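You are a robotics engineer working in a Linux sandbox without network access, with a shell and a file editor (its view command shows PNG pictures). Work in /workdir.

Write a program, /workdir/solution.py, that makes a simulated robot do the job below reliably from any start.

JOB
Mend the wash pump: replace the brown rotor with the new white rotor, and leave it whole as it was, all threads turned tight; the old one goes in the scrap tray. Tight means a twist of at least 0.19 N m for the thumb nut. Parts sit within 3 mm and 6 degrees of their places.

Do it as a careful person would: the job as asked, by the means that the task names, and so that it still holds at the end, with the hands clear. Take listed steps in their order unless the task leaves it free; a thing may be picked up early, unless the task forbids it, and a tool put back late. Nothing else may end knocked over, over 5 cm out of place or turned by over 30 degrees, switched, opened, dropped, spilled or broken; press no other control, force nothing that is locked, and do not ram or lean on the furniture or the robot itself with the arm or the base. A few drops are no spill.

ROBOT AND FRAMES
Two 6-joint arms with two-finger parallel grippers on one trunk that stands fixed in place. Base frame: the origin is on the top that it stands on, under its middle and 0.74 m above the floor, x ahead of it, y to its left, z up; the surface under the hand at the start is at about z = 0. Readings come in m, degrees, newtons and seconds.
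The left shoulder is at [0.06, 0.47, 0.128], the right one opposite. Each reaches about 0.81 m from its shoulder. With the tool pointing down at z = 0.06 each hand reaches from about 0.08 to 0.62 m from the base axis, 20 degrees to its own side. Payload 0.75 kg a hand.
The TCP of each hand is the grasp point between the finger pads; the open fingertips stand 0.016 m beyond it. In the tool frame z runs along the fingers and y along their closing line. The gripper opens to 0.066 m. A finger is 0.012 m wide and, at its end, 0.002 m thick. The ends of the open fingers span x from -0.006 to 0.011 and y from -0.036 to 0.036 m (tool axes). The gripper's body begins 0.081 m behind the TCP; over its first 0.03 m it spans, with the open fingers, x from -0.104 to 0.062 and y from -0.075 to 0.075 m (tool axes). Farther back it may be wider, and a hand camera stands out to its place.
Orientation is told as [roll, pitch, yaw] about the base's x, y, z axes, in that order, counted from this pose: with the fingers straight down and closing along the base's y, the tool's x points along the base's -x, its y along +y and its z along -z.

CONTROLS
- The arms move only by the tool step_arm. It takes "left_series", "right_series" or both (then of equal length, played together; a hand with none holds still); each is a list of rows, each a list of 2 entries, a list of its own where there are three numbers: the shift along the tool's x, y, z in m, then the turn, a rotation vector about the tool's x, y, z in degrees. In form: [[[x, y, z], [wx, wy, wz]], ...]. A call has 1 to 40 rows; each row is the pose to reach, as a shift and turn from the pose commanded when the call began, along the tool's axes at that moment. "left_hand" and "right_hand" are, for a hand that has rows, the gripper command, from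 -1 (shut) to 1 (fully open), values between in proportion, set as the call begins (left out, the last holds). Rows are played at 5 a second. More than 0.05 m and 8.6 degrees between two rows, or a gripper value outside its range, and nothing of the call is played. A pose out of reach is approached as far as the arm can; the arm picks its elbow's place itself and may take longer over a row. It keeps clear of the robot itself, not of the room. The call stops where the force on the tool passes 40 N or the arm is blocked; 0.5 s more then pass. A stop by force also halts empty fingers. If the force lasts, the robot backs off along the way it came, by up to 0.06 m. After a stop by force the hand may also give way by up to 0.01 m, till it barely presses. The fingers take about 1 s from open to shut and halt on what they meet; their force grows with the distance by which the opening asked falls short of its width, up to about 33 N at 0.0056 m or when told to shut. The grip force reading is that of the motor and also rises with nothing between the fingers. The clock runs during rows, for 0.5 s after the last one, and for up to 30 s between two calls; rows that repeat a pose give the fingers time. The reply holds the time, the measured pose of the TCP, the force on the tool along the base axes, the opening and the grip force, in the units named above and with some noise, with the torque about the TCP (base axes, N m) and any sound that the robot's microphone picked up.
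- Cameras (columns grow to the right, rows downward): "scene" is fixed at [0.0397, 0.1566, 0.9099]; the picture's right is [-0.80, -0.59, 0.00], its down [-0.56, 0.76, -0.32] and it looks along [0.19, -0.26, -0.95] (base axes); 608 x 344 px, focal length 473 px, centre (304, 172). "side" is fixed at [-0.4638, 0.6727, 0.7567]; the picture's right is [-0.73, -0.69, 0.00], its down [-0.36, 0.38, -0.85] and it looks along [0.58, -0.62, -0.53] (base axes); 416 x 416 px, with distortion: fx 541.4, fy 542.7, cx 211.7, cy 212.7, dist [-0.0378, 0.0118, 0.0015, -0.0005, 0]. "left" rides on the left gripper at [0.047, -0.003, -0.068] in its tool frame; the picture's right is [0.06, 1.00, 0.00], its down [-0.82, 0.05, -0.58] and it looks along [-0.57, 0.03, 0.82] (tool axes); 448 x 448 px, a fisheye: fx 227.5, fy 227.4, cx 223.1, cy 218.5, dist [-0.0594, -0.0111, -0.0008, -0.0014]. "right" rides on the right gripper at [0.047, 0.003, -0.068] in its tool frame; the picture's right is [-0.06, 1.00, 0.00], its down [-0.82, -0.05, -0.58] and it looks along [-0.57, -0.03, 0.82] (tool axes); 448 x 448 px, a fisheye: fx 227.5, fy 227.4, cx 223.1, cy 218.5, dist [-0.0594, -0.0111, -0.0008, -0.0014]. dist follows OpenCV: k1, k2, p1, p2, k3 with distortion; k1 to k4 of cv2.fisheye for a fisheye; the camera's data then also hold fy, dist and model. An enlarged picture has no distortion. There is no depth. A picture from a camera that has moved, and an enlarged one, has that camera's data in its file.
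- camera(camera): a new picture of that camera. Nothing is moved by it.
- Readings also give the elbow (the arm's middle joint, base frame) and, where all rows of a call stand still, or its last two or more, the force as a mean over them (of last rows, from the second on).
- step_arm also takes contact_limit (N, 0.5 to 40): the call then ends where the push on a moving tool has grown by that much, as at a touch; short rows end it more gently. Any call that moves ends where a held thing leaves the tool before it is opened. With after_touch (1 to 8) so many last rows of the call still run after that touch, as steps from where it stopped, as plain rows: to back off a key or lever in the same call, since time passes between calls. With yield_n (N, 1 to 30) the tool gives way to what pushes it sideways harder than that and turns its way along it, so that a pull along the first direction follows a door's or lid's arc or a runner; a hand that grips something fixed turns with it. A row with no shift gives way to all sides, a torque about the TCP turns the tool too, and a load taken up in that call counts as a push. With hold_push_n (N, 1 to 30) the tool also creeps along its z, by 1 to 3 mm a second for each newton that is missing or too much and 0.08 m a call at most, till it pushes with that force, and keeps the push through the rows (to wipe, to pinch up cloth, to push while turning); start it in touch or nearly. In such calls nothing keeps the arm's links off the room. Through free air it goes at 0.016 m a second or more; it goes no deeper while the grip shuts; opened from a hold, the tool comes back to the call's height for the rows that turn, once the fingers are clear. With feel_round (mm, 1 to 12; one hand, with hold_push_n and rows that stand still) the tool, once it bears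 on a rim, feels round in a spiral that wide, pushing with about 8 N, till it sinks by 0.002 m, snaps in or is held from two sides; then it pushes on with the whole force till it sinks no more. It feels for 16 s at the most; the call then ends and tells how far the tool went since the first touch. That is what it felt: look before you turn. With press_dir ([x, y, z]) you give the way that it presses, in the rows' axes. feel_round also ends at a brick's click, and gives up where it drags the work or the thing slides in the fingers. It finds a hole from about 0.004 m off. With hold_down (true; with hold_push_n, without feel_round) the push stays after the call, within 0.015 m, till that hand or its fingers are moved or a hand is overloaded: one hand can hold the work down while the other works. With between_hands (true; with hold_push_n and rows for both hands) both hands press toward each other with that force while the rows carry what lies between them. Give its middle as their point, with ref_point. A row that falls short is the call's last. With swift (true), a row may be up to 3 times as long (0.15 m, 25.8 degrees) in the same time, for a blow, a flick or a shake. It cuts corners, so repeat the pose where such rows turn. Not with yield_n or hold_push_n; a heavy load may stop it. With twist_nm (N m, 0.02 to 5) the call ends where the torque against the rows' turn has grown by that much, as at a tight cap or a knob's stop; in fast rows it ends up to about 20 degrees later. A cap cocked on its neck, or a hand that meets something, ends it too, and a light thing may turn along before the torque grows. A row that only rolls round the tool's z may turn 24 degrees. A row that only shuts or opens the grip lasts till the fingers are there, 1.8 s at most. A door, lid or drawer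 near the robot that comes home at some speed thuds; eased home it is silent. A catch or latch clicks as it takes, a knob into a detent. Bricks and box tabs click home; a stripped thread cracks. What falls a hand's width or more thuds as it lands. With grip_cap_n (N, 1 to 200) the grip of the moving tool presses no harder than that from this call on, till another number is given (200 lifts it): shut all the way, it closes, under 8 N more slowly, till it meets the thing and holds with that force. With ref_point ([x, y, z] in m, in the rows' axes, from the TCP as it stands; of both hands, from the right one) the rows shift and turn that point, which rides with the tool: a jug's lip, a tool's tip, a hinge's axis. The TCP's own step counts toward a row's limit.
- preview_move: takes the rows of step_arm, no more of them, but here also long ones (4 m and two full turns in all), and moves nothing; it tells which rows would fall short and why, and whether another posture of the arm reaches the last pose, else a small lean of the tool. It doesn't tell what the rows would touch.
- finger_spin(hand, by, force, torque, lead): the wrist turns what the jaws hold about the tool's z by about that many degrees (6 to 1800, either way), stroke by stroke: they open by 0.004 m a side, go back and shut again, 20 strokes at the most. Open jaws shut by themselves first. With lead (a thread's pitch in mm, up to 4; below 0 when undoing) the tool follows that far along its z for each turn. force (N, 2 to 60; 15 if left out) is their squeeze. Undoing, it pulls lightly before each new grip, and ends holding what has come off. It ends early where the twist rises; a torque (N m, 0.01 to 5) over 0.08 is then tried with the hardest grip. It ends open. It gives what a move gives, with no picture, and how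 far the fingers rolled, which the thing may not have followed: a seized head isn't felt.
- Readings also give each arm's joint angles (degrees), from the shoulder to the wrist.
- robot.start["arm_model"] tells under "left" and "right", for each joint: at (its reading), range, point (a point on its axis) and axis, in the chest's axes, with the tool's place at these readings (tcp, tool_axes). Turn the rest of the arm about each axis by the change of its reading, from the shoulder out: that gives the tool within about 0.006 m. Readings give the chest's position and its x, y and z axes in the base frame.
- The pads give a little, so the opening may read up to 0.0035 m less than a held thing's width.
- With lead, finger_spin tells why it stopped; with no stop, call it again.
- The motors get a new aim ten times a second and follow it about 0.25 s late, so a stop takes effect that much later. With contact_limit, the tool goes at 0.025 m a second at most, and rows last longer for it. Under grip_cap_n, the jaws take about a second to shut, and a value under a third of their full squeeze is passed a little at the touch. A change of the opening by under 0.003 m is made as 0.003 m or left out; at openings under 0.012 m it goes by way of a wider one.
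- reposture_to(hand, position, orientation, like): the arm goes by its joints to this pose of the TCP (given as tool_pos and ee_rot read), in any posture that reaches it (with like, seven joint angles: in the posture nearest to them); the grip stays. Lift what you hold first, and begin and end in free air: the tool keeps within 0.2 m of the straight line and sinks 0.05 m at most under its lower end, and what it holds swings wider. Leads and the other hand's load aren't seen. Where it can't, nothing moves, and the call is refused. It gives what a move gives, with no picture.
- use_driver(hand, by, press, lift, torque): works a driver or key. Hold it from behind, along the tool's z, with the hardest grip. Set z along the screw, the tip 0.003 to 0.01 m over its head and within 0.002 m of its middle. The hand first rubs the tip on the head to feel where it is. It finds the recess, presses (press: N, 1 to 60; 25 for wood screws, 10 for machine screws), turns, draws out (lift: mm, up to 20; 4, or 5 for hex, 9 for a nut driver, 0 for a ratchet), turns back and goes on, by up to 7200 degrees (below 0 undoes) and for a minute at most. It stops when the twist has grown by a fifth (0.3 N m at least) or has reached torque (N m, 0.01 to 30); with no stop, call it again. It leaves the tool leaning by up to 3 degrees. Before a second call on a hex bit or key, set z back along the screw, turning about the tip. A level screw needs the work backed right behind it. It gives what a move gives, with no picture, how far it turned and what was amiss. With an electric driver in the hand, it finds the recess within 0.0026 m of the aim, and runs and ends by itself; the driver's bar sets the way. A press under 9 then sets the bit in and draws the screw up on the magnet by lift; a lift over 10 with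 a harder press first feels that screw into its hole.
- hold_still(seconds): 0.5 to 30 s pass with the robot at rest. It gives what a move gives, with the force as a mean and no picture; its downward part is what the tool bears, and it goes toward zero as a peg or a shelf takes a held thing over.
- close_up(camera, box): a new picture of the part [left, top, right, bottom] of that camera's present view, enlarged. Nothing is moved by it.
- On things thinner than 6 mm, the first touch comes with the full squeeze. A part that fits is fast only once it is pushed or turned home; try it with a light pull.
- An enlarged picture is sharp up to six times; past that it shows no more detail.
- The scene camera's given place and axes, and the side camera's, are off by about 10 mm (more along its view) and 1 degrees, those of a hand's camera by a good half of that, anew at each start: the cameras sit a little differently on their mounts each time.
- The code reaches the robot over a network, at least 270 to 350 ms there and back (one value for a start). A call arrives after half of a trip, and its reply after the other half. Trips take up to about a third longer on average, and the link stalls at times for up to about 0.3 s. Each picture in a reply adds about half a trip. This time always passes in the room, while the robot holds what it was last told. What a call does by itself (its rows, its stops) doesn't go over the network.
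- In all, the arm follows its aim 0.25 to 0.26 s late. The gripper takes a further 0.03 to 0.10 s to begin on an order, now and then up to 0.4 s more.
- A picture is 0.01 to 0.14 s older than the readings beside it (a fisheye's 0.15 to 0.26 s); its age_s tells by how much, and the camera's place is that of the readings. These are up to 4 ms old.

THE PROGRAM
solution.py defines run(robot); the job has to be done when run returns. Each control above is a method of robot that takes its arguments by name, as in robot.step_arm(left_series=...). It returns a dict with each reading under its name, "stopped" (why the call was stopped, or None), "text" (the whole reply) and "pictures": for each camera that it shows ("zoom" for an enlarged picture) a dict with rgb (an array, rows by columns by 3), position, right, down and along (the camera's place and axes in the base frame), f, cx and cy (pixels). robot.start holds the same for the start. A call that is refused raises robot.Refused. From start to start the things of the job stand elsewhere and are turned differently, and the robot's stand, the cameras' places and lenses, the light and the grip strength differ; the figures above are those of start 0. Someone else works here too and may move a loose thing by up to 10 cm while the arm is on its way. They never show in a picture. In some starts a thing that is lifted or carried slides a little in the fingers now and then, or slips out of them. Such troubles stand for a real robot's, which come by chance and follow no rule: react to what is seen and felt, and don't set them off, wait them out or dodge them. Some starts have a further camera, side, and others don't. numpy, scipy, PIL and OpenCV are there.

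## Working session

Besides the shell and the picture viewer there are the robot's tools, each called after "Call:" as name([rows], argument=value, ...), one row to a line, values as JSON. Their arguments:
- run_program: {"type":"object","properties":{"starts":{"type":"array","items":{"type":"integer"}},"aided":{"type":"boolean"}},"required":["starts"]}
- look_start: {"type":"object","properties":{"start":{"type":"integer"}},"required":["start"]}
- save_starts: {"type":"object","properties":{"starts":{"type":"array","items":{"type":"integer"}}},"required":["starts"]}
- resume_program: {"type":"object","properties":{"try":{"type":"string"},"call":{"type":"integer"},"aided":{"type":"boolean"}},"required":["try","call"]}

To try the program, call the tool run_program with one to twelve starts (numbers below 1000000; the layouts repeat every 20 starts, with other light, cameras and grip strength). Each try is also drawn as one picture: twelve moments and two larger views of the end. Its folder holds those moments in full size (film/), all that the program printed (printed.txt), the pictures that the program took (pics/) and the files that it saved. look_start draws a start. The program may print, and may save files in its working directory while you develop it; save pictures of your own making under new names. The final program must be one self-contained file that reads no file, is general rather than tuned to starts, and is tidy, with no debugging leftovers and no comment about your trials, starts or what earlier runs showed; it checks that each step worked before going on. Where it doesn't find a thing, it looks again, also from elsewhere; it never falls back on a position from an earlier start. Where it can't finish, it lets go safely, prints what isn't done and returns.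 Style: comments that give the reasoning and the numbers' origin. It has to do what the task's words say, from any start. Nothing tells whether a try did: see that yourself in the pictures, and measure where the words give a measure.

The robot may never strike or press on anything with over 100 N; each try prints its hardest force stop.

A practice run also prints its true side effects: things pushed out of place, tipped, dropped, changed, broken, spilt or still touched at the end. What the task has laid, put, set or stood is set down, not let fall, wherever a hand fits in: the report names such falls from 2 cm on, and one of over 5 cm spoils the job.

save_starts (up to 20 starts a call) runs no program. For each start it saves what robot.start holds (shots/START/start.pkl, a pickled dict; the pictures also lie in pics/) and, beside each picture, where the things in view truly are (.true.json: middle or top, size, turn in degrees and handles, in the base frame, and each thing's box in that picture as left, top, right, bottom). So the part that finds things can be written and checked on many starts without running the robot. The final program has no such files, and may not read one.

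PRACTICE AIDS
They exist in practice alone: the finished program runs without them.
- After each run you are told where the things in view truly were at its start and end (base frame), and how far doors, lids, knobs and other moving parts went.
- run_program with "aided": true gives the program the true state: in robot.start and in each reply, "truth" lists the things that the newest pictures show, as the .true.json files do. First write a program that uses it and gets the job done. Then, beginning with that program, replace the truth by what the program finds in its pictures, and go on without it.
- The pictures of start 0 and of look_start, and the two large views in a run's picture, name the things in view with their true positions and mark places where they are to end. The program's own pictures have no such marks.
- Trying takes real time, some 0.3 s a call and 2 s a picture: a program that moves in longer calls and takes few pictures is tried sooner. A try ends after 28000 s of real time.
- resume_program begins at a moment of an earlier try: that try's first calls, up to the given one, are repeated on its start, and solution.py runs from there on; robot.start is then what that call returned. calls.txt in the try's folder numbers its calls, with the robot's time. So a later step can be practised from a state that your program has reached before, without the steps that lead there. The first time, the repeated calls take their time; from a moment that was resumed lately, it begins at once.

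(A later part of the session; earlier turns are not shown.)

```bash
    return upright(places[columns].mean(0), yaws[first[0]] + turned[rows].mean()) @ pose((42, 0, 0))


def find_tray(picture):
    """The middle of the tray's floor: the tray is the one large yellow thing, 150 x 110 mm."""
    yellow = cv2.morphologyEx((plan_of(picture, "yellow", 25) > 0.5).astype(np.uint8), cv2.MORPH_CLOSE, disc(10))
    for contour in cv2.findContours(yellow, cv2.RETR_EXTERNAL, cv2.CHAIN_APPROX_SIMPLE)[0]:
        (column, row), sides, _ = cv2.minAreaRect(contour)
        if np.abs(CELL * (np.sort(sides) + 1) - (110, 150)).max() < 25 and cv2.contourArea(contour) > 0.6 * np.prod(sides):
            return np.r_[CORNER + CELL * np.array([row, column]), 4.0]
    return None


def spots_like(picture, part):
    """Places where a patch of a part's colour and size stands out from what is round it, best first."""
    height, radius = 0.75 * part.height, max(part.solids[0][4], 12)
    plan = plan_of(picture, part.tint, height)
    inner, outer = mean_within(plan, radius), mean_within(plan, 2 * radius)
    scores = cv2.GaussianBlur(inner - outer, (0, 0), 0.7)
    peaks = (scores == cv2.dilate(scores, disc(2 * radius))) & (scores > 0.18)
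    return (GRID[peaks] + height * UP)[np.argsort(-scores[peaks])]


class Bench:
    """The things whose shapes are known, and a map of whatever else is in the way."""

    def __init__(self, things):
        self.things = things
        self.bare = np.zeros(GRID.shape[:2], bool)
        self.clutter, self.low = self.bare.copy(), self.bare.copy()
        self.heights = np.zeros(GRID.shape[:2])

    def known(self, ignore=()):
        return [thing for thing in self.things if thing.pose is not None and thing not in ignore]

    def hides(self, points, eye, ignore=(), margin=1.0):
        covered = np.zeros(len(points), bool)
        for thing in self.known(ignore):
            local = carry(inverse(thing.pose), np.vstack([eye, points]))
            solids = [(*spine, radius + margin, low, high) for *spine, radius, low, high in thing.solids]
            covered |= hidden(local[1:], local[0], solids)
        return covered

    def survey(self, picture, tool):
        """Map the part of a wide picture that lies clear of the fingers."""
        eye = picture.pose[:3, 3]
        slope = np.abs(cv2.GaussianBlur(picture.mixes[..., LIGHT], (0, 0), 0.8) - cv2.GaussianBlur(picture.mixes[..., LIGHT], (0, 0), 2.5))
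        plain, seen = picture.read(picture.tint("grey") * (slope < 0.06), GRID)
        rays = (GRID - eye) @ tool[:3, :3]
        seen &= (rays[..., 0] > -0.43 * rays[..., 2]) & (np.linalg.norm(GRID - eye, axis=-1) < 1.6 * eye[2])
        shown = ~self.hides(GRID[seen], eye, margin=5)
        self.bare[seen], self.clutter[seen] = shown & (plain[seen] > 0.5), shown & (plain[seen] <= 0.5)
        self.low[seen] = ~shown | (plan_of(picture, "yellow", 0)[seen] > 0.5)
        # Small things here are 30 mm high at most. A wide one is taken to rise from its edge as the leaflet does.
        solid = cv2.morphologyEx(cv2.morphologyEx(self.clutter.astype(np.uint8), cv2.MORPH_OPEN, np.ones((2, 2), np.uint8)),
                                 cv2.MORPH_CLOSE, disc(14))
        inside = CELL * cv2.distanceTransform((~(self.bare & (solid == 0)) & ~self.low).astype(np.uint8), cv2.DIST_L2, 3)
        self.heights = solid * np.clip(2 * inside, 30, 270)

    def room(self, arm, tool, width, ignore=(), load=None):
        """The least gap between a hand, with the points of its load, and everything else."""
        local = hand_points(width)
        points, pads = carry(tool, local), np.where(local[:, 2] < -55, 8.0, 0.0)
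        wrist = carry(tool, (0, 0, -170))
        forearm = np.linspace(wrist, np.r_[arm.shoulder[:2], wrist[2]], 40)[:24]
        points, pads = np.vstack([points, forearm]), np.r_[pads, np.full(len(forearm), 55.0)]
        if load is not None:
            points, pads = np.vstack([points, carry(tool, load)]), np.r_[pads, np.zeros(len(load))]
        cells = np.clip(np.rint((points[:, :2] - CORNER) / CELL).astype(int), 0, np.array(GRID.shape[:2]) - 1)
        gaps = points[:, 2] - self.heights[cells[:, 0], cells[:, 1]]
        for thing in self.known(ignore):
            near = np.linalg.norm(points[:, :2] - thing.pose[:2, 3], axis=1) < 160
            if near.any():
                gaps[near] = np.minimum(gaps[near], distances(carry(inverse(thing.pose), points[near]), thing.solids))
        return (gaps - pads).min()

    def free_places(self, part, near):
        """Places of bare bench with room for a part and the fingers, the nearest first."""
        taken = cv2.morphologyEx((~self.bare).astype(np.uint8), cv2.MORPH_OPEN, np.ones((2, 2), np.uint8))
        places = GRID[::4, ::4][CELL * cv2.distanceTransform(1 - taken, cv2.DIST_L2, 3)[::4, ::4] > part.span + 15]
        for thing in self.known([part]):
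            places = places[distances(carry(inverse(thing.pose), places + 5 * UP), thing.solids) > part.span + 35]
        return places[np.argsort(np.linalg.norm(places[:, :2] - near[:2], axis=1))]
E
cat > src/60_job.py <<'E'


# ---------------------------------------------------------------------------
# Looking and moving about.
# ---------------------------------------------------------------------------

SPINS = [0] + [sign * spin for spin in range(15, 181, 15) for sign in (1, -1)][:-1]
LEANS = (0, 12, 24, -12, 35, -24)
ROOM = 4.0   # the gap that is enough for a careful move; a quick one keeps four times that


def raised(tool, by):
    return shifted(tool, by * UP)


def box_about(place, half):
    return np.asarray(place) + half * np.array([[x, y, 0] for x in (-1, 1) for y in (-1, 1)])


class Crew:
    """Both arms and what they know of the bench. One arm works while the other waits at its side."""

    def __init__(self, robot):
        self.link = Link(robot)
        self.left, self.right = Arm(self.link, "left"), Arm(self.link, "right")
        self.plate, self.motor = Plate("plate"), Motor("motor")
        self.mast = Thing("mast", np.eye(4))
        self.mast.solids = [(0, 0, 0, 0, 52, 0, 60), (0, 0, 0, 0, 22, 60, 900)]
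        self.bench = Bench([self.plate, self.motor, self.mast])
        self.working = None

    # --- moving ---

    def room(self, arm, tool, width=None, ignore=(), loaded=True):
        load = carry(arm.held.grip, arm.held.skin()) if arm.held and loaded else None
        return self.bench.room(arm, tool, width or arm.width, [arm.held, *ignore], load)

    def choose(self, arm, tools, width=None, ignore=(), lift=0.0, enough=ROOM):
        """The first of some poses that is in reach and has room, or else the roomiest; and its room."""
        best, most = None, -np.inf
        for tool in tools:
            room = self.room(arm, tool, width, ignore, loaded=False)
            if room > most + 0.5 and arm.reaches(tool) and (not lift or arm.reaches(raised(tool, lift))):
                best, most = tool, room
                if room >= enough:
                    break
        return best, most

    def travel(self, arm, target):
        """Go up, across and down, no higher than needed. Round the mast the way leads nearer the shoulder."""
        def above(tool, height, nearer):
            tool = raised(tool, max(0.0, height - tool[2, 3]))
            inward = unit((arm.shoulder - tool[:3, 3]) * (1, 1, 0))
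            for step in range(nearer, 300, 20):
                if arm.reaches(shifted(tool, step * inward)):
                    return shifted(tool, step * inward)
            return tool

        def tightest(start, end):
            count = 2 + int(max(length(gap(end, start)[:3]) / 12, abs(arm.wound(end) - arm.wound(start)) / 8))
            return min(self.room(arm, arm.between(start, end, share)) for share in np.linspace(0, 1, count))

        start, best, most = arm.tool, None, -np.inf
        wanted = min(4 * ROOM, max(ROOM, min(self.room(arm, raised(tool, 60)) for tool in (start, target)) - 2))
        floor = max(start[2, 3], target[2, 3])
        for nearer, height in [(nearer, floor + extra) for nearer in (0, 60, 140) for extra in (0, 25, 50, 80, 120, 170)]:
            route = [above(start, height, 0), above(start, height, nearer), above(target, height, nearer), above(target, height, 0)]
            room = min(tightest(*leg) for leg in zip(route, route[1:]))
            if room > most + 1:
                best, most = route, room
            if room >= wanted:
                break
        if most < -ROOM:
            raise Trouble(f"the {arm.side} arm has no clear way")
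        route = [start] + best + [target]
        arm.move(*[end for before, end in zip(route, route[1:]) if length(gap(end, before)) > 2 or end is target])

    def rest_pose(self, arm):
        return pointing_down((arm.shoulder[0] + 240, arm.shoulder[1], 240))

    def use(self, arm):
        if self.working not in (None, arm):
            self.travel(self.working, self.rest_pose(self.working))
        self.working = arm
        if not arm.learnt:
            self.calibrate(arm)
        return arm

    def look_at(self, arm, place, height=150.0, aside=35.0, spin=0):
        """Bring the camera over a place: a little short of it, so that the sides of things show too."""
        def tools():
            for lean in LEANS:
                for offset in SPINS[:13] if lean else SPINS:
                    ahead = turn([0, 0, arm.outward(place) + spin + offset])
                    axes = ahead @ turn([0, -lean, 0]) @ FINGERS_DOWN
                    eye = place + ahead @ turn([0, -lean, 0]) @ (-aside, 0, height)
                    yield pose(eye - axes @ arm.mount()[:3, 3], axes)

        tool, room = self.choose(arm, tools(), enough=4 * ROOM)
        if room < 0:
            raise Trouble(f"the {arm.side} hand cannot get over a place to look at it")
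        if not arm.held:
            arm.fingers(66)
        self.travel(arm, tool)

    # --- looking ---

    def fit(self, arm, picture, thing, guess, slack, reach=0, depths=(0,)):
        """Fit a thing's outline, less what the fingers and the other things hide of it."""
        def outline(view):
            eye = inverse(view)[:3, 3]
            rows = thing.outline(eye)
            rows = rows[~behind_fingers(carry(arm.mount() @ view, np.vstack([eye, rows[:, :3]])), arm.width)]
            in_room = carry(guess, np.vstack([eye, rows[:, :3]]))
            return rows[~self.bench.hides(in_room[1:], in_room[0], ignore, 0.5)]

        ignore = [thing, self.plate] + [self.motor] * isinstance(thing, Stud)
        fit = best_fit(picture, outline, inverse(picture.pose) @ guess, slack, reach, depths, thing.rough)
        fit.pose = picture.pose @ thing.refined(picture, fit.view)
        return fit

    def sight(self, arm, thing, slack, reach=25, depths=(0,), least=0.5):
        """Look closely at a thing where it should be, and note where it is. Tells whether it is there."""
        picture = arm.picture(carry(thing.pose, thing.skin(5)))
        fit = self.fit(arm, picture, thing, thing.pose, slack, reach, depths)
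        if fit.share < least or fit.count < 15:
            return False
        thing.pose = fit.pose
        return True

    def see_plate(self, arm, guess=None):
        """Correct the arm's idea of its pose by the plate. Tells whether the plate was seen well."""
        guess = self.plate.pose if guess is None else guess
        picture = arm.picture(carry(guess, box_about((0, 0, 8), 78)))
        fit = self.fit(arm, picture, self.plate, guess, [15, 15, 15, 4, 4, 4], 60, (0, -10, 10, -20, 20))
        if fit.share < 0.6 or fit.count < 50:
            return False
        arm.learn(picture, self.plate, fit)
        return True

    def see_pump(self, arm):
        self.see_plate(arm)
        self.sight(arm, self.motor, [0.7, 0.7, 0.1, 0.05, 0.05, 0.8], 0)

    def survey(self, arm):
        picture = arm.picture()
        self.bench.survey(picture, arm.tool)
        return picture

    def scene_picture(self):
        data = self.link.call("camera", camera="scene")["pictures"]["scene"]
        return Picture(data, bench_grey(data["rgb"]))

    def wide_pictures(self):
        """Ever more views of the bench: the working hand's, the fixed camera's, then both hands' from on high."""
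        if self.working:
            yield self.survey(self.working)
            self.travel(self.working, self.rest_pose(self.working))
        yield self.scene_picture()
        for x, y in ((250, 200), (250, -200), (280, 20), (80, 230), (80, -230)):
            arm = self.left if y > 0 else self.right
            if self.plate.pose is not None:
                self.use(arm)
            elif self.working:
                self.travel(self.working, self.rest_pose(self.working))
            self.working = arm
            self.look_at(arm, np.array([x, y, 0.0]), 330, 0)
            yield self.survey(arm)

    def set_up(self):
        """Move the arms out of the fixed camera's view and find the pump, which fixes the frame."""
        for arm in (self.left, self.right):
            arm.fingers(66)
            arm.move(shifted(self.rest_pose(arm), max(0.0, arm.tool[2, 3] - 240) * UP), self.rest_pose(arm))
        for picture in self.wide_pictures():
            self.plate.pose = self.motor.pose = find_pump(picture)
            if self.plate.pose is not None:
                return
        raise Trouble("the pump is nowhere to be seen")

    def calibrate(self, arm):
        """Find where the camera sits on the hand, then learn the arm's errors from views of the plate."""
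        for turned in (0, 60, -60, 120):
            self.travel(arm, self.rest_pose(arm) @ upright((0, 0, 0), turned))
            picture = arm.picture(carry(arm.tool, [(x, y, TIP - 5) for x in (-15, 20) for y in (-50, 50)]))
            fit = best_fit(picture, lambda view: finger_outline(arm.width), inverse(arm.told_mount),
                           [8, 8, 8, 0.5, 0.5, 0.5], 60, (0, -8, 8, -16, 16))
            if fit.share > 0.75:
                arm.finger_mount = inverse(fit.view)
                break
        else:
            raise Trouble(f"the {arm.side} camera does not show the fingers")
        views = 0
        for height, aside, spin in ((290, 40, 0), (230, 110, 0), (240, 10, 70), (240, 10, -70), (300, 80, 40), (200, 40, 0)):
            if views < 4:
                self.look_at(arm, self.plate.pose[:3, 3], height, aside, spin)
                views += self.see_plate(arm, None if arm.learnt else find_pump(arm.picture()))
                if arm.learnt:
                    self.survey(arm)
        if views < 2:
            raise Trouble(f"the {arm.side} camera does not show the pump's plate")
        self.mast.pose = pose(np.mean([each.errors[8:11] for each in (self.left, self.right) if each.learnt], axis=0))
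E
cat > src/70_mend.py <<'E'


# ---------------------------------------------------------------------------
# The job.
# ---------------------------------------------------------------------------

STROKE = 270.0   # of the wrist's 350 degrees
PITCH = 1.0      # the studs are M6
NUT_DOWN = 90.0  # the height of a nut's foot on the housing


class Repair(Crew):

    def __init__(self, robot):
        super().__init__(robot)
        self.nuts = [Nut("first thumb nut"), Nut("second thumb nut")]
        self.housing, self.ring = Housing("housing"), Ring("diffuser ring")
        self.old_rotor, self.new_rotor = Rotor("brown rotor", "tan"), Rotor("white rotor", "white")
        self.bench.things += self.nuts + [self.housing, self.ring, self.old_rotor, self.new_rotor]
        self.tray = None
        for nut, stud in zip(self.nuts, STUDS):
            nut.stud = stud

    # --- finding parts ---

    def seat_of(self, part):
        return self.motor.pose @ pose((0, getattr(part, "stud", 0), part.seat))

    def on_pump(self, part):
        return np.abs(carry(inverse(self.plate.pose), part.middle)[:2]).max() < 70 and part.middle[2] > 45

    def arm_for(self, part, place):
        if part is self.new_rotor:
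            return min((self.left, self.right), key=lambda arm: length(arm.shoulder - place))
        return self.right if part is self.old_rotor else self.left

    def recheck(self, arm, part):
        if self.on_pump(part):
            self.see_pump(arm)
        return self.sight(arm, part, [4, 4, 3, 1, 1, 4], depths=(0, -5, 5))

    def identify(self, arm, part, place):
        """Whether the patch of colour near a place is the part; if so its pose is noted."""
        self.look_at(arm, place, 160)
        wide = arm.picture()
        spots = [spot for spot in spots_like(wide, part) if length(spot - place) < 45]
        if not spots:
            return False
        picture = arm.picture(box_about(spots[0], part.span + 18))
        guesses = [upright(spots[0] * (1, 1, 0), yaw) for yaw in (range(0, 360, 20) if part.symmetry == 360 else [0])]
        fits = [self.fit(arm, picture, part, guess, [8, 8, 4, 1, 1, 10], 50) for guess in guesses]
        fit = max(fits, key=lambda fit: fit.share)
        if fit.share < 0.55:
            return False
        part.pose = fit.pose
        self.bench.survey(wide, arm.tool)
        return True

    def find(self, part):
        """Look for a part where it was last seen, then all over the bench. Gives the arm that is over it."""
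        last = self.plate.pose[:3, 3] if part.pose is None else part.middle
        if part.pose is not None:
            arm = self.use(self.arm_for(part, last))
            self.look_at(arm, carry(part.pose, (0, 0, part.height)))
            if self.recheck(arm, part):
                if not self.on_pump(part):
                    self.survey(arm)
                return arm
            part.pose = None
        tried = []
        for picture in self.wide_pictures():
            spots = [spot for spot in spots_like(picture, part) if all(length(spot - old) > 20 for old in tried)]
            spots = [spot for spot in spots if not self.bench.hides(spot[None], picture.pose[:3, 3], [self.plate], 3)[0]]
            for spot in [spot for spot in spots if length(self.arm_for(part, spot).shoulder - spot) < 680][:3]:
                arm = self.use(self.arm_for(part, spot))
                tried.append(spot)
                if self.identify(arm, part, spot):
                    return arm
        raise Trouble(f"the {part.name} is nowhere to be seen")

    # --- picking up and setting down ---

    def opening(self, part):
        return min(66.0, 2 * part.radius + 11)

    def poses_for(self, arm, part, goal, hold, exact):
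        """The tool's poses that bring a part to a goal; unless exact, at any spin of the part."""
        if exact:
            return [goal @ hold]
        natural = arm.outward(goal[:3, 3]) - arm.wound(goal @ hold)
        return [goal @ upright((0, 0, 0), natural + spin) @ hold for spin in SPINS]

    def plan_hold(self, arm, part, goal):
        """How to take a part so that the hand has room both where it is and where it has to go."""
        best, most = None, -ROOM
        width, lift = self.opening(part), part.entry + 35
        natural = arm.outward(part.middle) - yaw_of(part.pose)
        spins = [0, 180, 30, -30, 150, -150, 90, -90] if part is self.housing else [natural + spin for spin in SPINS]
        for lean in LEANS:
            for spin in spins:
                hold = part.hold(lean, spin)
                room = self.choose(arm, [part.pose @ hold], width, [part], lift)[1]
                if goal is not None and room > most:
                    room = min(room, self.choose(arm, self.poses_for(arm, part, goal, hold, part.symmetry), width, [part], lift)[1])
                if room > most + 0.5:
                    best, most = hold, room
                if most >= ROOM:
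                    return best
        if best is None:
            raise Trouble(f"there is no room to take the {part.name}")
        return best

    def straddle(self, arm, part, hold):
        """Bring the open fingers round a part, with a last look on the way in case it has been moved."""
        over = part.height - part.waist + 14
        arm.fingers(self.opening(part))
        self.travel(arm, raised(part.pose @ hold, over))
        arm.settle(raised(part.pose @ hold, over), 1.5, 3)
        before = part.pose
        if not self.recheck(arm, part):
            raise Trouble(f"the {part.name} is no longer where it was")
        tool = shifted(before @ hold, part.pose[:3, 3] - before[:3, 3])
        tool = bridged(tool, np.r_[0, 0, 0, turn_vector(swing(-before[:3, 2], -UP))])
        arm.glide(tool)
        arm.settle(tool)
        return tool

    def grasp(self, arm, part):
        arm.fingers(0, part.squeeze)
        if abs(arm.width - 2 * part.radius + 0.8) > 2.5:
            raise Trouble(f"the fingers have not closed on the {part.name}")
        arm.held, part.grip = part, inverse(arm.tool) @ part.pose

    def lift(self, arm, part):
        """Draw a part straight up till it is free of its guides, and see how it sits in the fingers."""
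        start = arm.tool
        for height in (12, part.entry + 22) if self.on_pump(part) else (25,):
            arm.glide(raised(start, height))
            if arm.tool[2, 3] < start[2, 3] + height - 9:
                arm.glide(start)
                self.release(arm)
                raise Trouble(f"the {part.name} does not come free")
        self.feel(arm)

    def feel(self, arm):
        """Measure how the held part sits in the fingers, where it may have slid."""
        part = arm.held
        if not self.sight(arm, part, [2, 2, 4, 3, 3, 2], 40, (0, 6, 12)):
            return False
        part.grip = inverse(arm.tool) @ part.pose
        return True

    def release(self, arm):
        part, arm.held = arm.held, None
        arm.fingers(self.opening(part))
        arm.glide(raised(arm.tool, part.height - part.waist + 18), 30)

    def set_down(self, arm, tool):
        """Lower the held part to where the tool's pose puts it on a flat top, and let go."""
        part = arm.held
        goal = tool @ part.grip
        self.travel(arm, raised(tool, 35))
        self.feel(arm)
        tool = goal @ inverse(part.grip)
        arm.move(raised(tool, 14), speed=60)
        arm.settle(raised(tool, 10), 2, 2)
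        arm.glide(raised(tool, -4), 12)
        if part.pose[2, 3] > goal[2, 3] + 7:
            raise Trouble(f"something is in the way under the {part.name}")
        self.release(arm)

    def park(self, arm):
        """Stand the held part on bare bench between the pump and this arm's shoulder."""
        part, pump = arm.held, self.plate.pose[:3, 3]
        near = pump + 170 * unit((arm.shoulder + (150, 0, 0) - pump) * (1, 1, 0))
        for place in self.bench.free_places(part, near)[:60]:
            goal = upright(place, yaw_of(part.pose))
            tools = self.poses_for(arm, part, goal, inverse(part.grip), False)
            tools = [goal @ inverse(part.grip)] + ([] if part.symmetry else tools[:5])
            tool, room = self.choose(arm, tools, self.opening(part), lift=60)
            if room >= min(ROOM, part.waist - 4):
                return self.set_down(arm, tool)
        raise Trouble(f"there is no free place for the {part.name}")

    def seat(self, arm):
        """Lower the held part into the pump."""
        part = arm.held
        options = self.poses_for(arm, part, self.seat_of(part), inverse(part.grip), part.symmetry)
        tool, room = self.choose(arm, options, self.opening(part), lift=part.entry + 35)
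        if room < -ROOM:
            raise Trouble(f"the {part.name} cannot be put in as it is held")
        spin = yaw_of(inverse(self.seat_of(part)) @ tool @ part.grip)
        self.travel(arm, raised(tool, part.entry + 32))
        for attempt in range(6):
            arm.settle(raised(tool, part.entry + 32), 2, 3)
            if not self.feel(arm):
                raise Trouble(f"the {part.name} sits badly in the fingers")
            self.see_pump(arm)
            goal = self.seat_of(part) @ upright((0, 0, 0), spin)
            tool = goal @ inverse(part.grip)
            arm.glide(raised(tool, part.entry + 4))
            arm.settle(raised(tool, part.entry + 2.5), 0.3, 1.0, part.grip[:3, 3])
            arm.glide(raised(tool, part.entry - 7), 8)
            arm.shake_to(raised(tool, part.entry - 7))
            note("entered", part.name, gap(part.pose, goal))
            if part.pose[2, 3] < goal[2, 3] + part.entry - 3.5:
                arm.glide(raised(tool, -2.5), 12)
                arm.shake_to(raised(tool, -2.5))
                self.feel(arm)
                note("seated", part.name, gap(part.pose, goal))
                if part.pose[2, 3] < goal[2, 3] + 2:
                    return self.release(arm)
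            arm.glide(raised(tool, part.entry + 32))
        raise Trouble(f"the {part.name} does not go in")

    def scrap(self, arm):
        """Stand the held part in the middle of the tray."""
        part = arm.held
        for picture in self.wide_pictures():
            self.tray = find_tray(picture)
            if self.tray is not None:
                break
        else:
            raise Trouble("the scrap tray is nowhere to be seen")
        self.use(arm)
        tool, room = self.choose(arm, self.poses_for(arm, part, upright(self.tray), inverse(part.grip), False), lift=60)
        self.set_down(arm, tool)

    # --- the nuts ---

    def over_nut(self, arm, nut, spin):
        return self.straddle(arm, nut, nut.hold(0, arm.outward(nut.middle) + spin - yaw_of(nut.pose)))

    def recentre(self, arm, tool):
        miss = carry(tool, (0, 0, TIP)) - carry(arm.tool, (0, 0, TIP))
        if length(miss[:2]) > 1.2 or abs(miss[2]) > 2:
            arm.settle(tool)

    def unscrew(self, arm, nut):
        """Turn a nut up till it is off its thread, and keep hold of it."""
        tool = self.over_nut(arm, nut, -STROKE / 2)
        rise, spare = PITCH * STROKE / 360, 0
        for stroke in range(16):
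            arm.roll(STROKE, 0, 200 if stroke == 0 else nut.squeeze, rise)
            self.sight(arm, nut, [1, 1, 2, 0.3, 0.3, 1], 0)
            note("undo", nut.pose[:3, 3], arm.width)
            spare += nut.pose[2, 3] > nut.seat - 0.9
            if spare > 2:
                return self.grasp(arm, nut)
            arm.roll(-STROKE, self.opening(nut) - 2, wait=4)
            tool = raised(tool, nut.pose[2, 3] + nut.waist + TIP - tool[2, 3])
            self.recentre(arm, tool)
        raise Trouble(f"the {nut.name} does not come undone")

    def screw_down(self, arm, nut):
        tool = self.over_nut(arm, nut, STROKE / 2)
        rise = PITCH * STROKE / 360
        for stroke in range(14):
            yaw = arm.wound(arm.tool)
            stopped = arm.roll(-STROKE, 0, 15, -rise, twist_nm=0.15)
            turned = arm.wound(arm.tool) - yaw
            self.sight(arm, nut, [1, 1, 2, 0.3, 0.3, 1], 0)
            note("do up", stopped, turned, nut.pose[:3, 3], arm.reading("torque"), arm.reading("grip_force"))
            if stopped:
                for force in (15, 15, 20, 25, 200, 200):
                    yaw = arm.wound(arm.tool)
                    arm.roll(-4, 0, force, pace=1)
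                    self.link.call("hold_still", seconds=1.0)
                    note("  tight", force, arm.wound(arm.tool) - yaw, arm.wound(arm.aim) - arm.wound(arm.reported()), arm.reading("torque"), arm.reading("grip_force"))
                break
            arm.roll(STROKE, self.opening(nut) - 2, wait=4)
            tool = raised(tool, nut.pose[2, 3] + nut.waist + TIP - tool[2, 3])
            self.recentre(arm, tool)
        arm.fingers(self.opening(nut))
        arm.glide(raised(arm.tool, 30), 30)

    # --- the steps ---

    def back_off(self, arm):
        """After trouble: forget a part that is gone, and get the hand up into free air."""
        if arm.held and arm.width < 2 * arm.held.radius - 8:
            arm.held.pose, arm.held = None, None
        if not arm.held:
            arm.fingers(min(66, arm.width + 11))
        arm.glide(raised(arm.tool, 40), 30)

    def move_part(self, part, done, put, goal=lambda: None):
        """Bring a part somewhere, and look till it is seen to be there."""
        for _ in range(8):
            try:
                arm = self.working
                if not (arm and arm.held):
                    arm = self.find(part)
                    if done(part):
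                        return
                    if isinstance(part, Nut) and self.on_pump(part):
                        self.unscrew(arm, part)
                    else:
                        self.straddle(arm, part, self.plan_hold(arm, part, goal()))
                        self.grasp(arm, part)
                    self.lift(arm, part)
                put(arm)
            except Trouble as trouble:
                print(f"{trouble}; trying again")
                self.back_off(self.working)
        raise Trouble(f"the {part.name} could not be moved")

    def take_off(self, part):
        self.move_part(part, lambda part: not self.on_pump(part), self.park)

    def put_in(self, part):
        def seated(part):
            off = six_of(inverse(self.seat_of(part)) @ part.pose)
            note("check", part.name, off)
            return length(off[:2]) < 2 and off[2] < 2.5 and tilt_of(part.pose) < 3

        self.move_part(part, seated, self.seat, lambda: self.seat_of(part))

    def in_tray(self, part):
        return self.tray is not None and length((part.middle - self.tray)[:2]) < 45

    def mend(self):
        self.set_up()
        for part in (self.housing, self.ring, self.old_rotor):
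            part.pose = self.seat_of(part)
        for nut in self.nuts:
            nut.pose = raised(self.seat_of(nut), NUT_DOWN - nut.seat)
        arm = self.use(self.left)
        pump = self.plate.pose[:3, 3]
        self.look_at(arm, pump + 170 * unit((arm.shoulder + (150, 0, 0) - pump) * (1, 1, 0)), 330, 0)
        self.see_plate(arm)
        self.survey(arm)
        for part in self.nuts + [self.housing, self.ring]:
            self.take_off(part)
        self.move_part(self.old_rotor, self.in_tray, self.scrap)
        for part in [self.new_rotor, self.ring, self.housing]:
            self.put_in(part)
        for nut in self.nuts:
            self.put_in(nut)
            self.screw_down(self.left, nut)
        self.travel(self.left, self.rest_pose(self.left))


def run(robot):
    Repair(robot).mend()
E
python - <<'E'
s=open('/workdir/src/40_arm.py').read()
a=s.index('    def move(self'); b=s.index('    def shake_to(')
s=s[:a]+'''    def between(self, start, end, share):
        """A pose on the straight way; yaw and lean are blended apart, so that the wrist stays in its range."""
        leans = np.array([turn_vector(swing(-UP, tool[:3, 2])) for tool in (start, end)])
        weights = np.array([1 - share, share])
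        level = pointing_down(weights @ [start[:3, 3], end[:3, 3]], weights @ [self.wound(start), self.wound(end)])
        return bridged(level, np.r_[0, 0, 0, weights @ leans])

    def move(self, *targets, speed=130.0, spin=38.0):
        """Go through true poses in straight lines, to within the friction's few millimetres."""
        commands, last = [], self.aim
        for target in targets:
            end = self.chain.solve(self.angles_for(target) + self.droop)[0]
            step = gap(self.between(last, end, 0.1), last)
            count = int(np.ceil(50 * max(length(step[:3]) / speed, length(step[3:]) / spin) + 0.01))
            commands += [self.between(last, end, share) for share in np.arange(1, count + 1) / count] + [end]
            last = end
        for first in range(0, len(commands), 20):   # 20 rows turn by less than half a turn
            self.play(commands[first:first + 20])

'''+s[b:]
open('/workdir/src/40_arm.py','w').write(s)
E
cat > dev/rig3.py <<'E'


# ---- development rig ----
import pickle,time,traceback
np.set_printoptions(precision=2,suppress=True,linewidth=200)
LOG=[]; FITS=[]
_call=Link.call
def _logged(self,name,**k):
    if not LOG: LOG.append(('start',{},self.robot.start))
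    r=_call(self,name,**k); LOG.append((name,k,dict(r)))
    if r.get('stopped'): note('STOP',name,r['stopped'])
    for l in r['text'].split('\n'):
        if 'sound' in l or 'heard' in l: note('SOUND',l)
    return r
Link.call=_logged
def note(*a): print(f'#{len(LOG)-1}',*[np.round(x,2) if isinstance(x,(float,np.floating)) else x for x in a])
_picture=Arm.picture
def _pic(self,points=None):
    p=_picture(self,points); p.n=len(LOG)-1; LOG[-1][2]['note']=dict(camera=p.pose,mount=self.mount(),width=self.width,side=self.side,grey=self.grey,fits=[]); return p
Arm.picture=_pic
_fit=Crew.fit
def _f(self,arm,picture,thing,guess,*a,**k):
    f=_fit(self,arm,picture,thing,guess,*a,**k)
    if hasattr(f,'rows'): LOG[picture.n][2]['note']['fits'].append(dict(name=thing.name,view=f.view,rows=f.rows,matched=f.matched,share=f.share,pose=f.pose,guess=guess,plate=self.plate.pose,held=arm.held is thing))
    return f
Crew.fit=_f
def _trace(cls,name):
    f=getattr(cls,name)
    def g(self,*a,**k):
        note(f't={self.link.readings["clock"]:.0f}',name,*[getattr(x,'name',getattr(x,'side','')) for x in a]); return f(self,*a,**k)
    setattr(cls,name,g)
for _n in TRACE: _trace(Repair,_n)
_init=Repair.__init__
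def _i(self,robot): _init(self,robot); JOB.append(self)
JOB=[]; Repair.__init__=_i
_run=run
def run(robot):
    t=time.time()
    try: _run(robot)
    finally:
        print('real',round(time.time()-t),'cpu',round(time.process_time()))
        b=JOB[0].bench; LOG[0][2]['bench']=dict(bare=b.bare,clutter=b.clutter,heights=b.heights)
        pickle.dump(LOG,open('log.pkl','wb'))
E
cat > dev/b.sh <<'E'
cd /workdir; (cat src/*.py; echo "TRACE='calibrate move_part identify straddle lift set_down seat back_off'.split()"; cat dev/rig3.py $1) > solution.py; python -c "import ast;ast.parse(open('solution.py').read())"
E
sh dev/b.sh
cat > dev/t9.py <<'E'
exec(open('/workdir/dev/tools.py').read())
import time
for s in range(20):
    S=pickle.load(open(f'/workdir/shots/{s}/start.pkl','rb')); out=[]
    T={x['name']:x for f in glob.glob(f'/workdir/shots/{s}/pics/*.true.json') for x in json.load(open(f))['things']}
    pump=1000*np.array(T['pump housing']['centre'])-[16,0,86]
    for cam in ('scene','left','right'):
        p=Picture(S['pictures'][cam],bench_grey(S['pictures'][cam]['rgb'])); t=time.time(); W=find_pump(p); t=time.time()-t
        tr=find_tray(p); w=spots_like(p,Rotor('w','white')); wt=1000*np.array(T['white rotor']['centre'])
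        out.append(f"{cam[0]} {None if W is None else np.r_[W[:2,3]-pump[:2],yaw_of(W)].round()} tray {None if tr is None else (tr-1000*np.array(T['scrap tray']['centre']))[:2].round()} w {[i for i,x in enumerate(w) if length((x-wt)[:2])<45]}/{len(w)}")
    print(s,' | '.join(out),round(t,1))
E
python dev/t9.py
```

```text
0 s [-2.  5.  0.] tray [-5.  4.] w [1]/19 | l None tray None w [1]/25 | r None tray [3. 3.] w [1]/29 0.1
1 s [-21.  10.  -3.] tray [-18.  15.] w [1]/49 | l None tray None w []/10 | r None tray [ 7. -4.] w []/21 0.1
2 s [ 8. -2. -0.] tray [ 8. -0.] w [1]/24 | l None tray None w []/12 | r None tray [21. 17.] w []/27 0.1
3 s [ -7. -18.   2.] tray [ -5. -13.] w [0]/15 | l None tray [ 3. 28.] w []/17 | r None tray [  8. -12.] w []/16 0.1
4 s [  8. -11.  -0.] tray [ 12. -11.] w [1]/36 | l [-12.  -9.  -2.] tray None w [0]/17 | r None tray [  8. -18.] w [2]/16 0.1
5 s [ 0. 16. -0.] tray [-2. 16.] w [4]/23 | l [-12. -15.   2.] tray None w []/7 | r [  8. -33.   1.] tray [ 12. -21.] w [0]/20 0.1
6 s [-18. -26.  -0.] tray [-18. -24.] w [1]/41 | l [-2.  1.  4.] tray None w [2]/25 | r None tray [-17.   1.] w [1]/23 0.1
7 s [ 14. -11.  -1.] tray None w [0]/35 | l [-12.   1.  -2.] tray None w []/20 | r [ -68.  -53. -117.] tray [ -9. -10.] w []/14 0.1
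8 s [-5.  6. -1.] tray [-9.  5.] w [1]/16 | l [ -8. -19.  -2.] tray None w []/14 | r [-95.  -4. 178.] tray [ 1. -5.] w []/7 0.1
9 s [ 0. -8. -0.] tray [-6.  3.] w [0]/28 | l None tray None w [0]/15 | r None tray [-1. 13.] w [0]/20 0.1
10 s [  4. -10.  -0.] tray [ 2. -8.] w [0]/23 | l [24. 44. -3.] tray [-4. 68.] w []/14 | r [ -68.  -51. -111.] tray [-5. 11.] w []/17 0.1
11 s [ 8. 26. -0.] tray None w [0]/28 | l [-20.  36.  -3.] tray [-44.  44.] w []/7 | r None tray [ 8. 12.] w [2]/15 0.1
12 s None tray [-1.  6.] w [1]/14 | l None tray None w [4]/15 | r None tray [13. -2.] w [2]/27 0.2
13 s [ 4. -8. -0.] tray None w [0]/24 | l [-20.  11.  -2.] tray None w [0]/14 | r [-34. -67. -90.] tray [ -0. -15.] w []/18 0.2
14 s [-4.  2.  1.] tray [-6. -2.] w [0]/19 | l [ -0. -19.   4.] tray None w []/11 | r None tray [  7. -22.] w []/23 0.2
15 s [-4. 16. -0.] tray None w [0]/31 | l [16. 11.  2.] tray None w [1]/25 | r None tray [-6.  2.] w []/19 0.1
16 s [-14. -22.  -0.] tray [-11. -17.] w [1]/22 | l None tray [  6. -45.] w []/18 | r None tray [17. -2.] w []/31 0.1
17 s [ 12. -25.  -2.] tray [ 15. -17.] w [0]/22 | l [4. 9. 2.] tray None w [6]/10 | r None tray [-2.  3.] w [12]/31 0.1
18 s [  4. -14.  -0.] tray [  3. -16.] w []/34 | l None tray None w []/12 | r None tray None w []/1 0.0
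19 s None tray [2. 9.] w [0]/26 | l [-0. 22.  3.] tray None w []/2 | r None tray [ 8. -4.] w []/20 0.2
```

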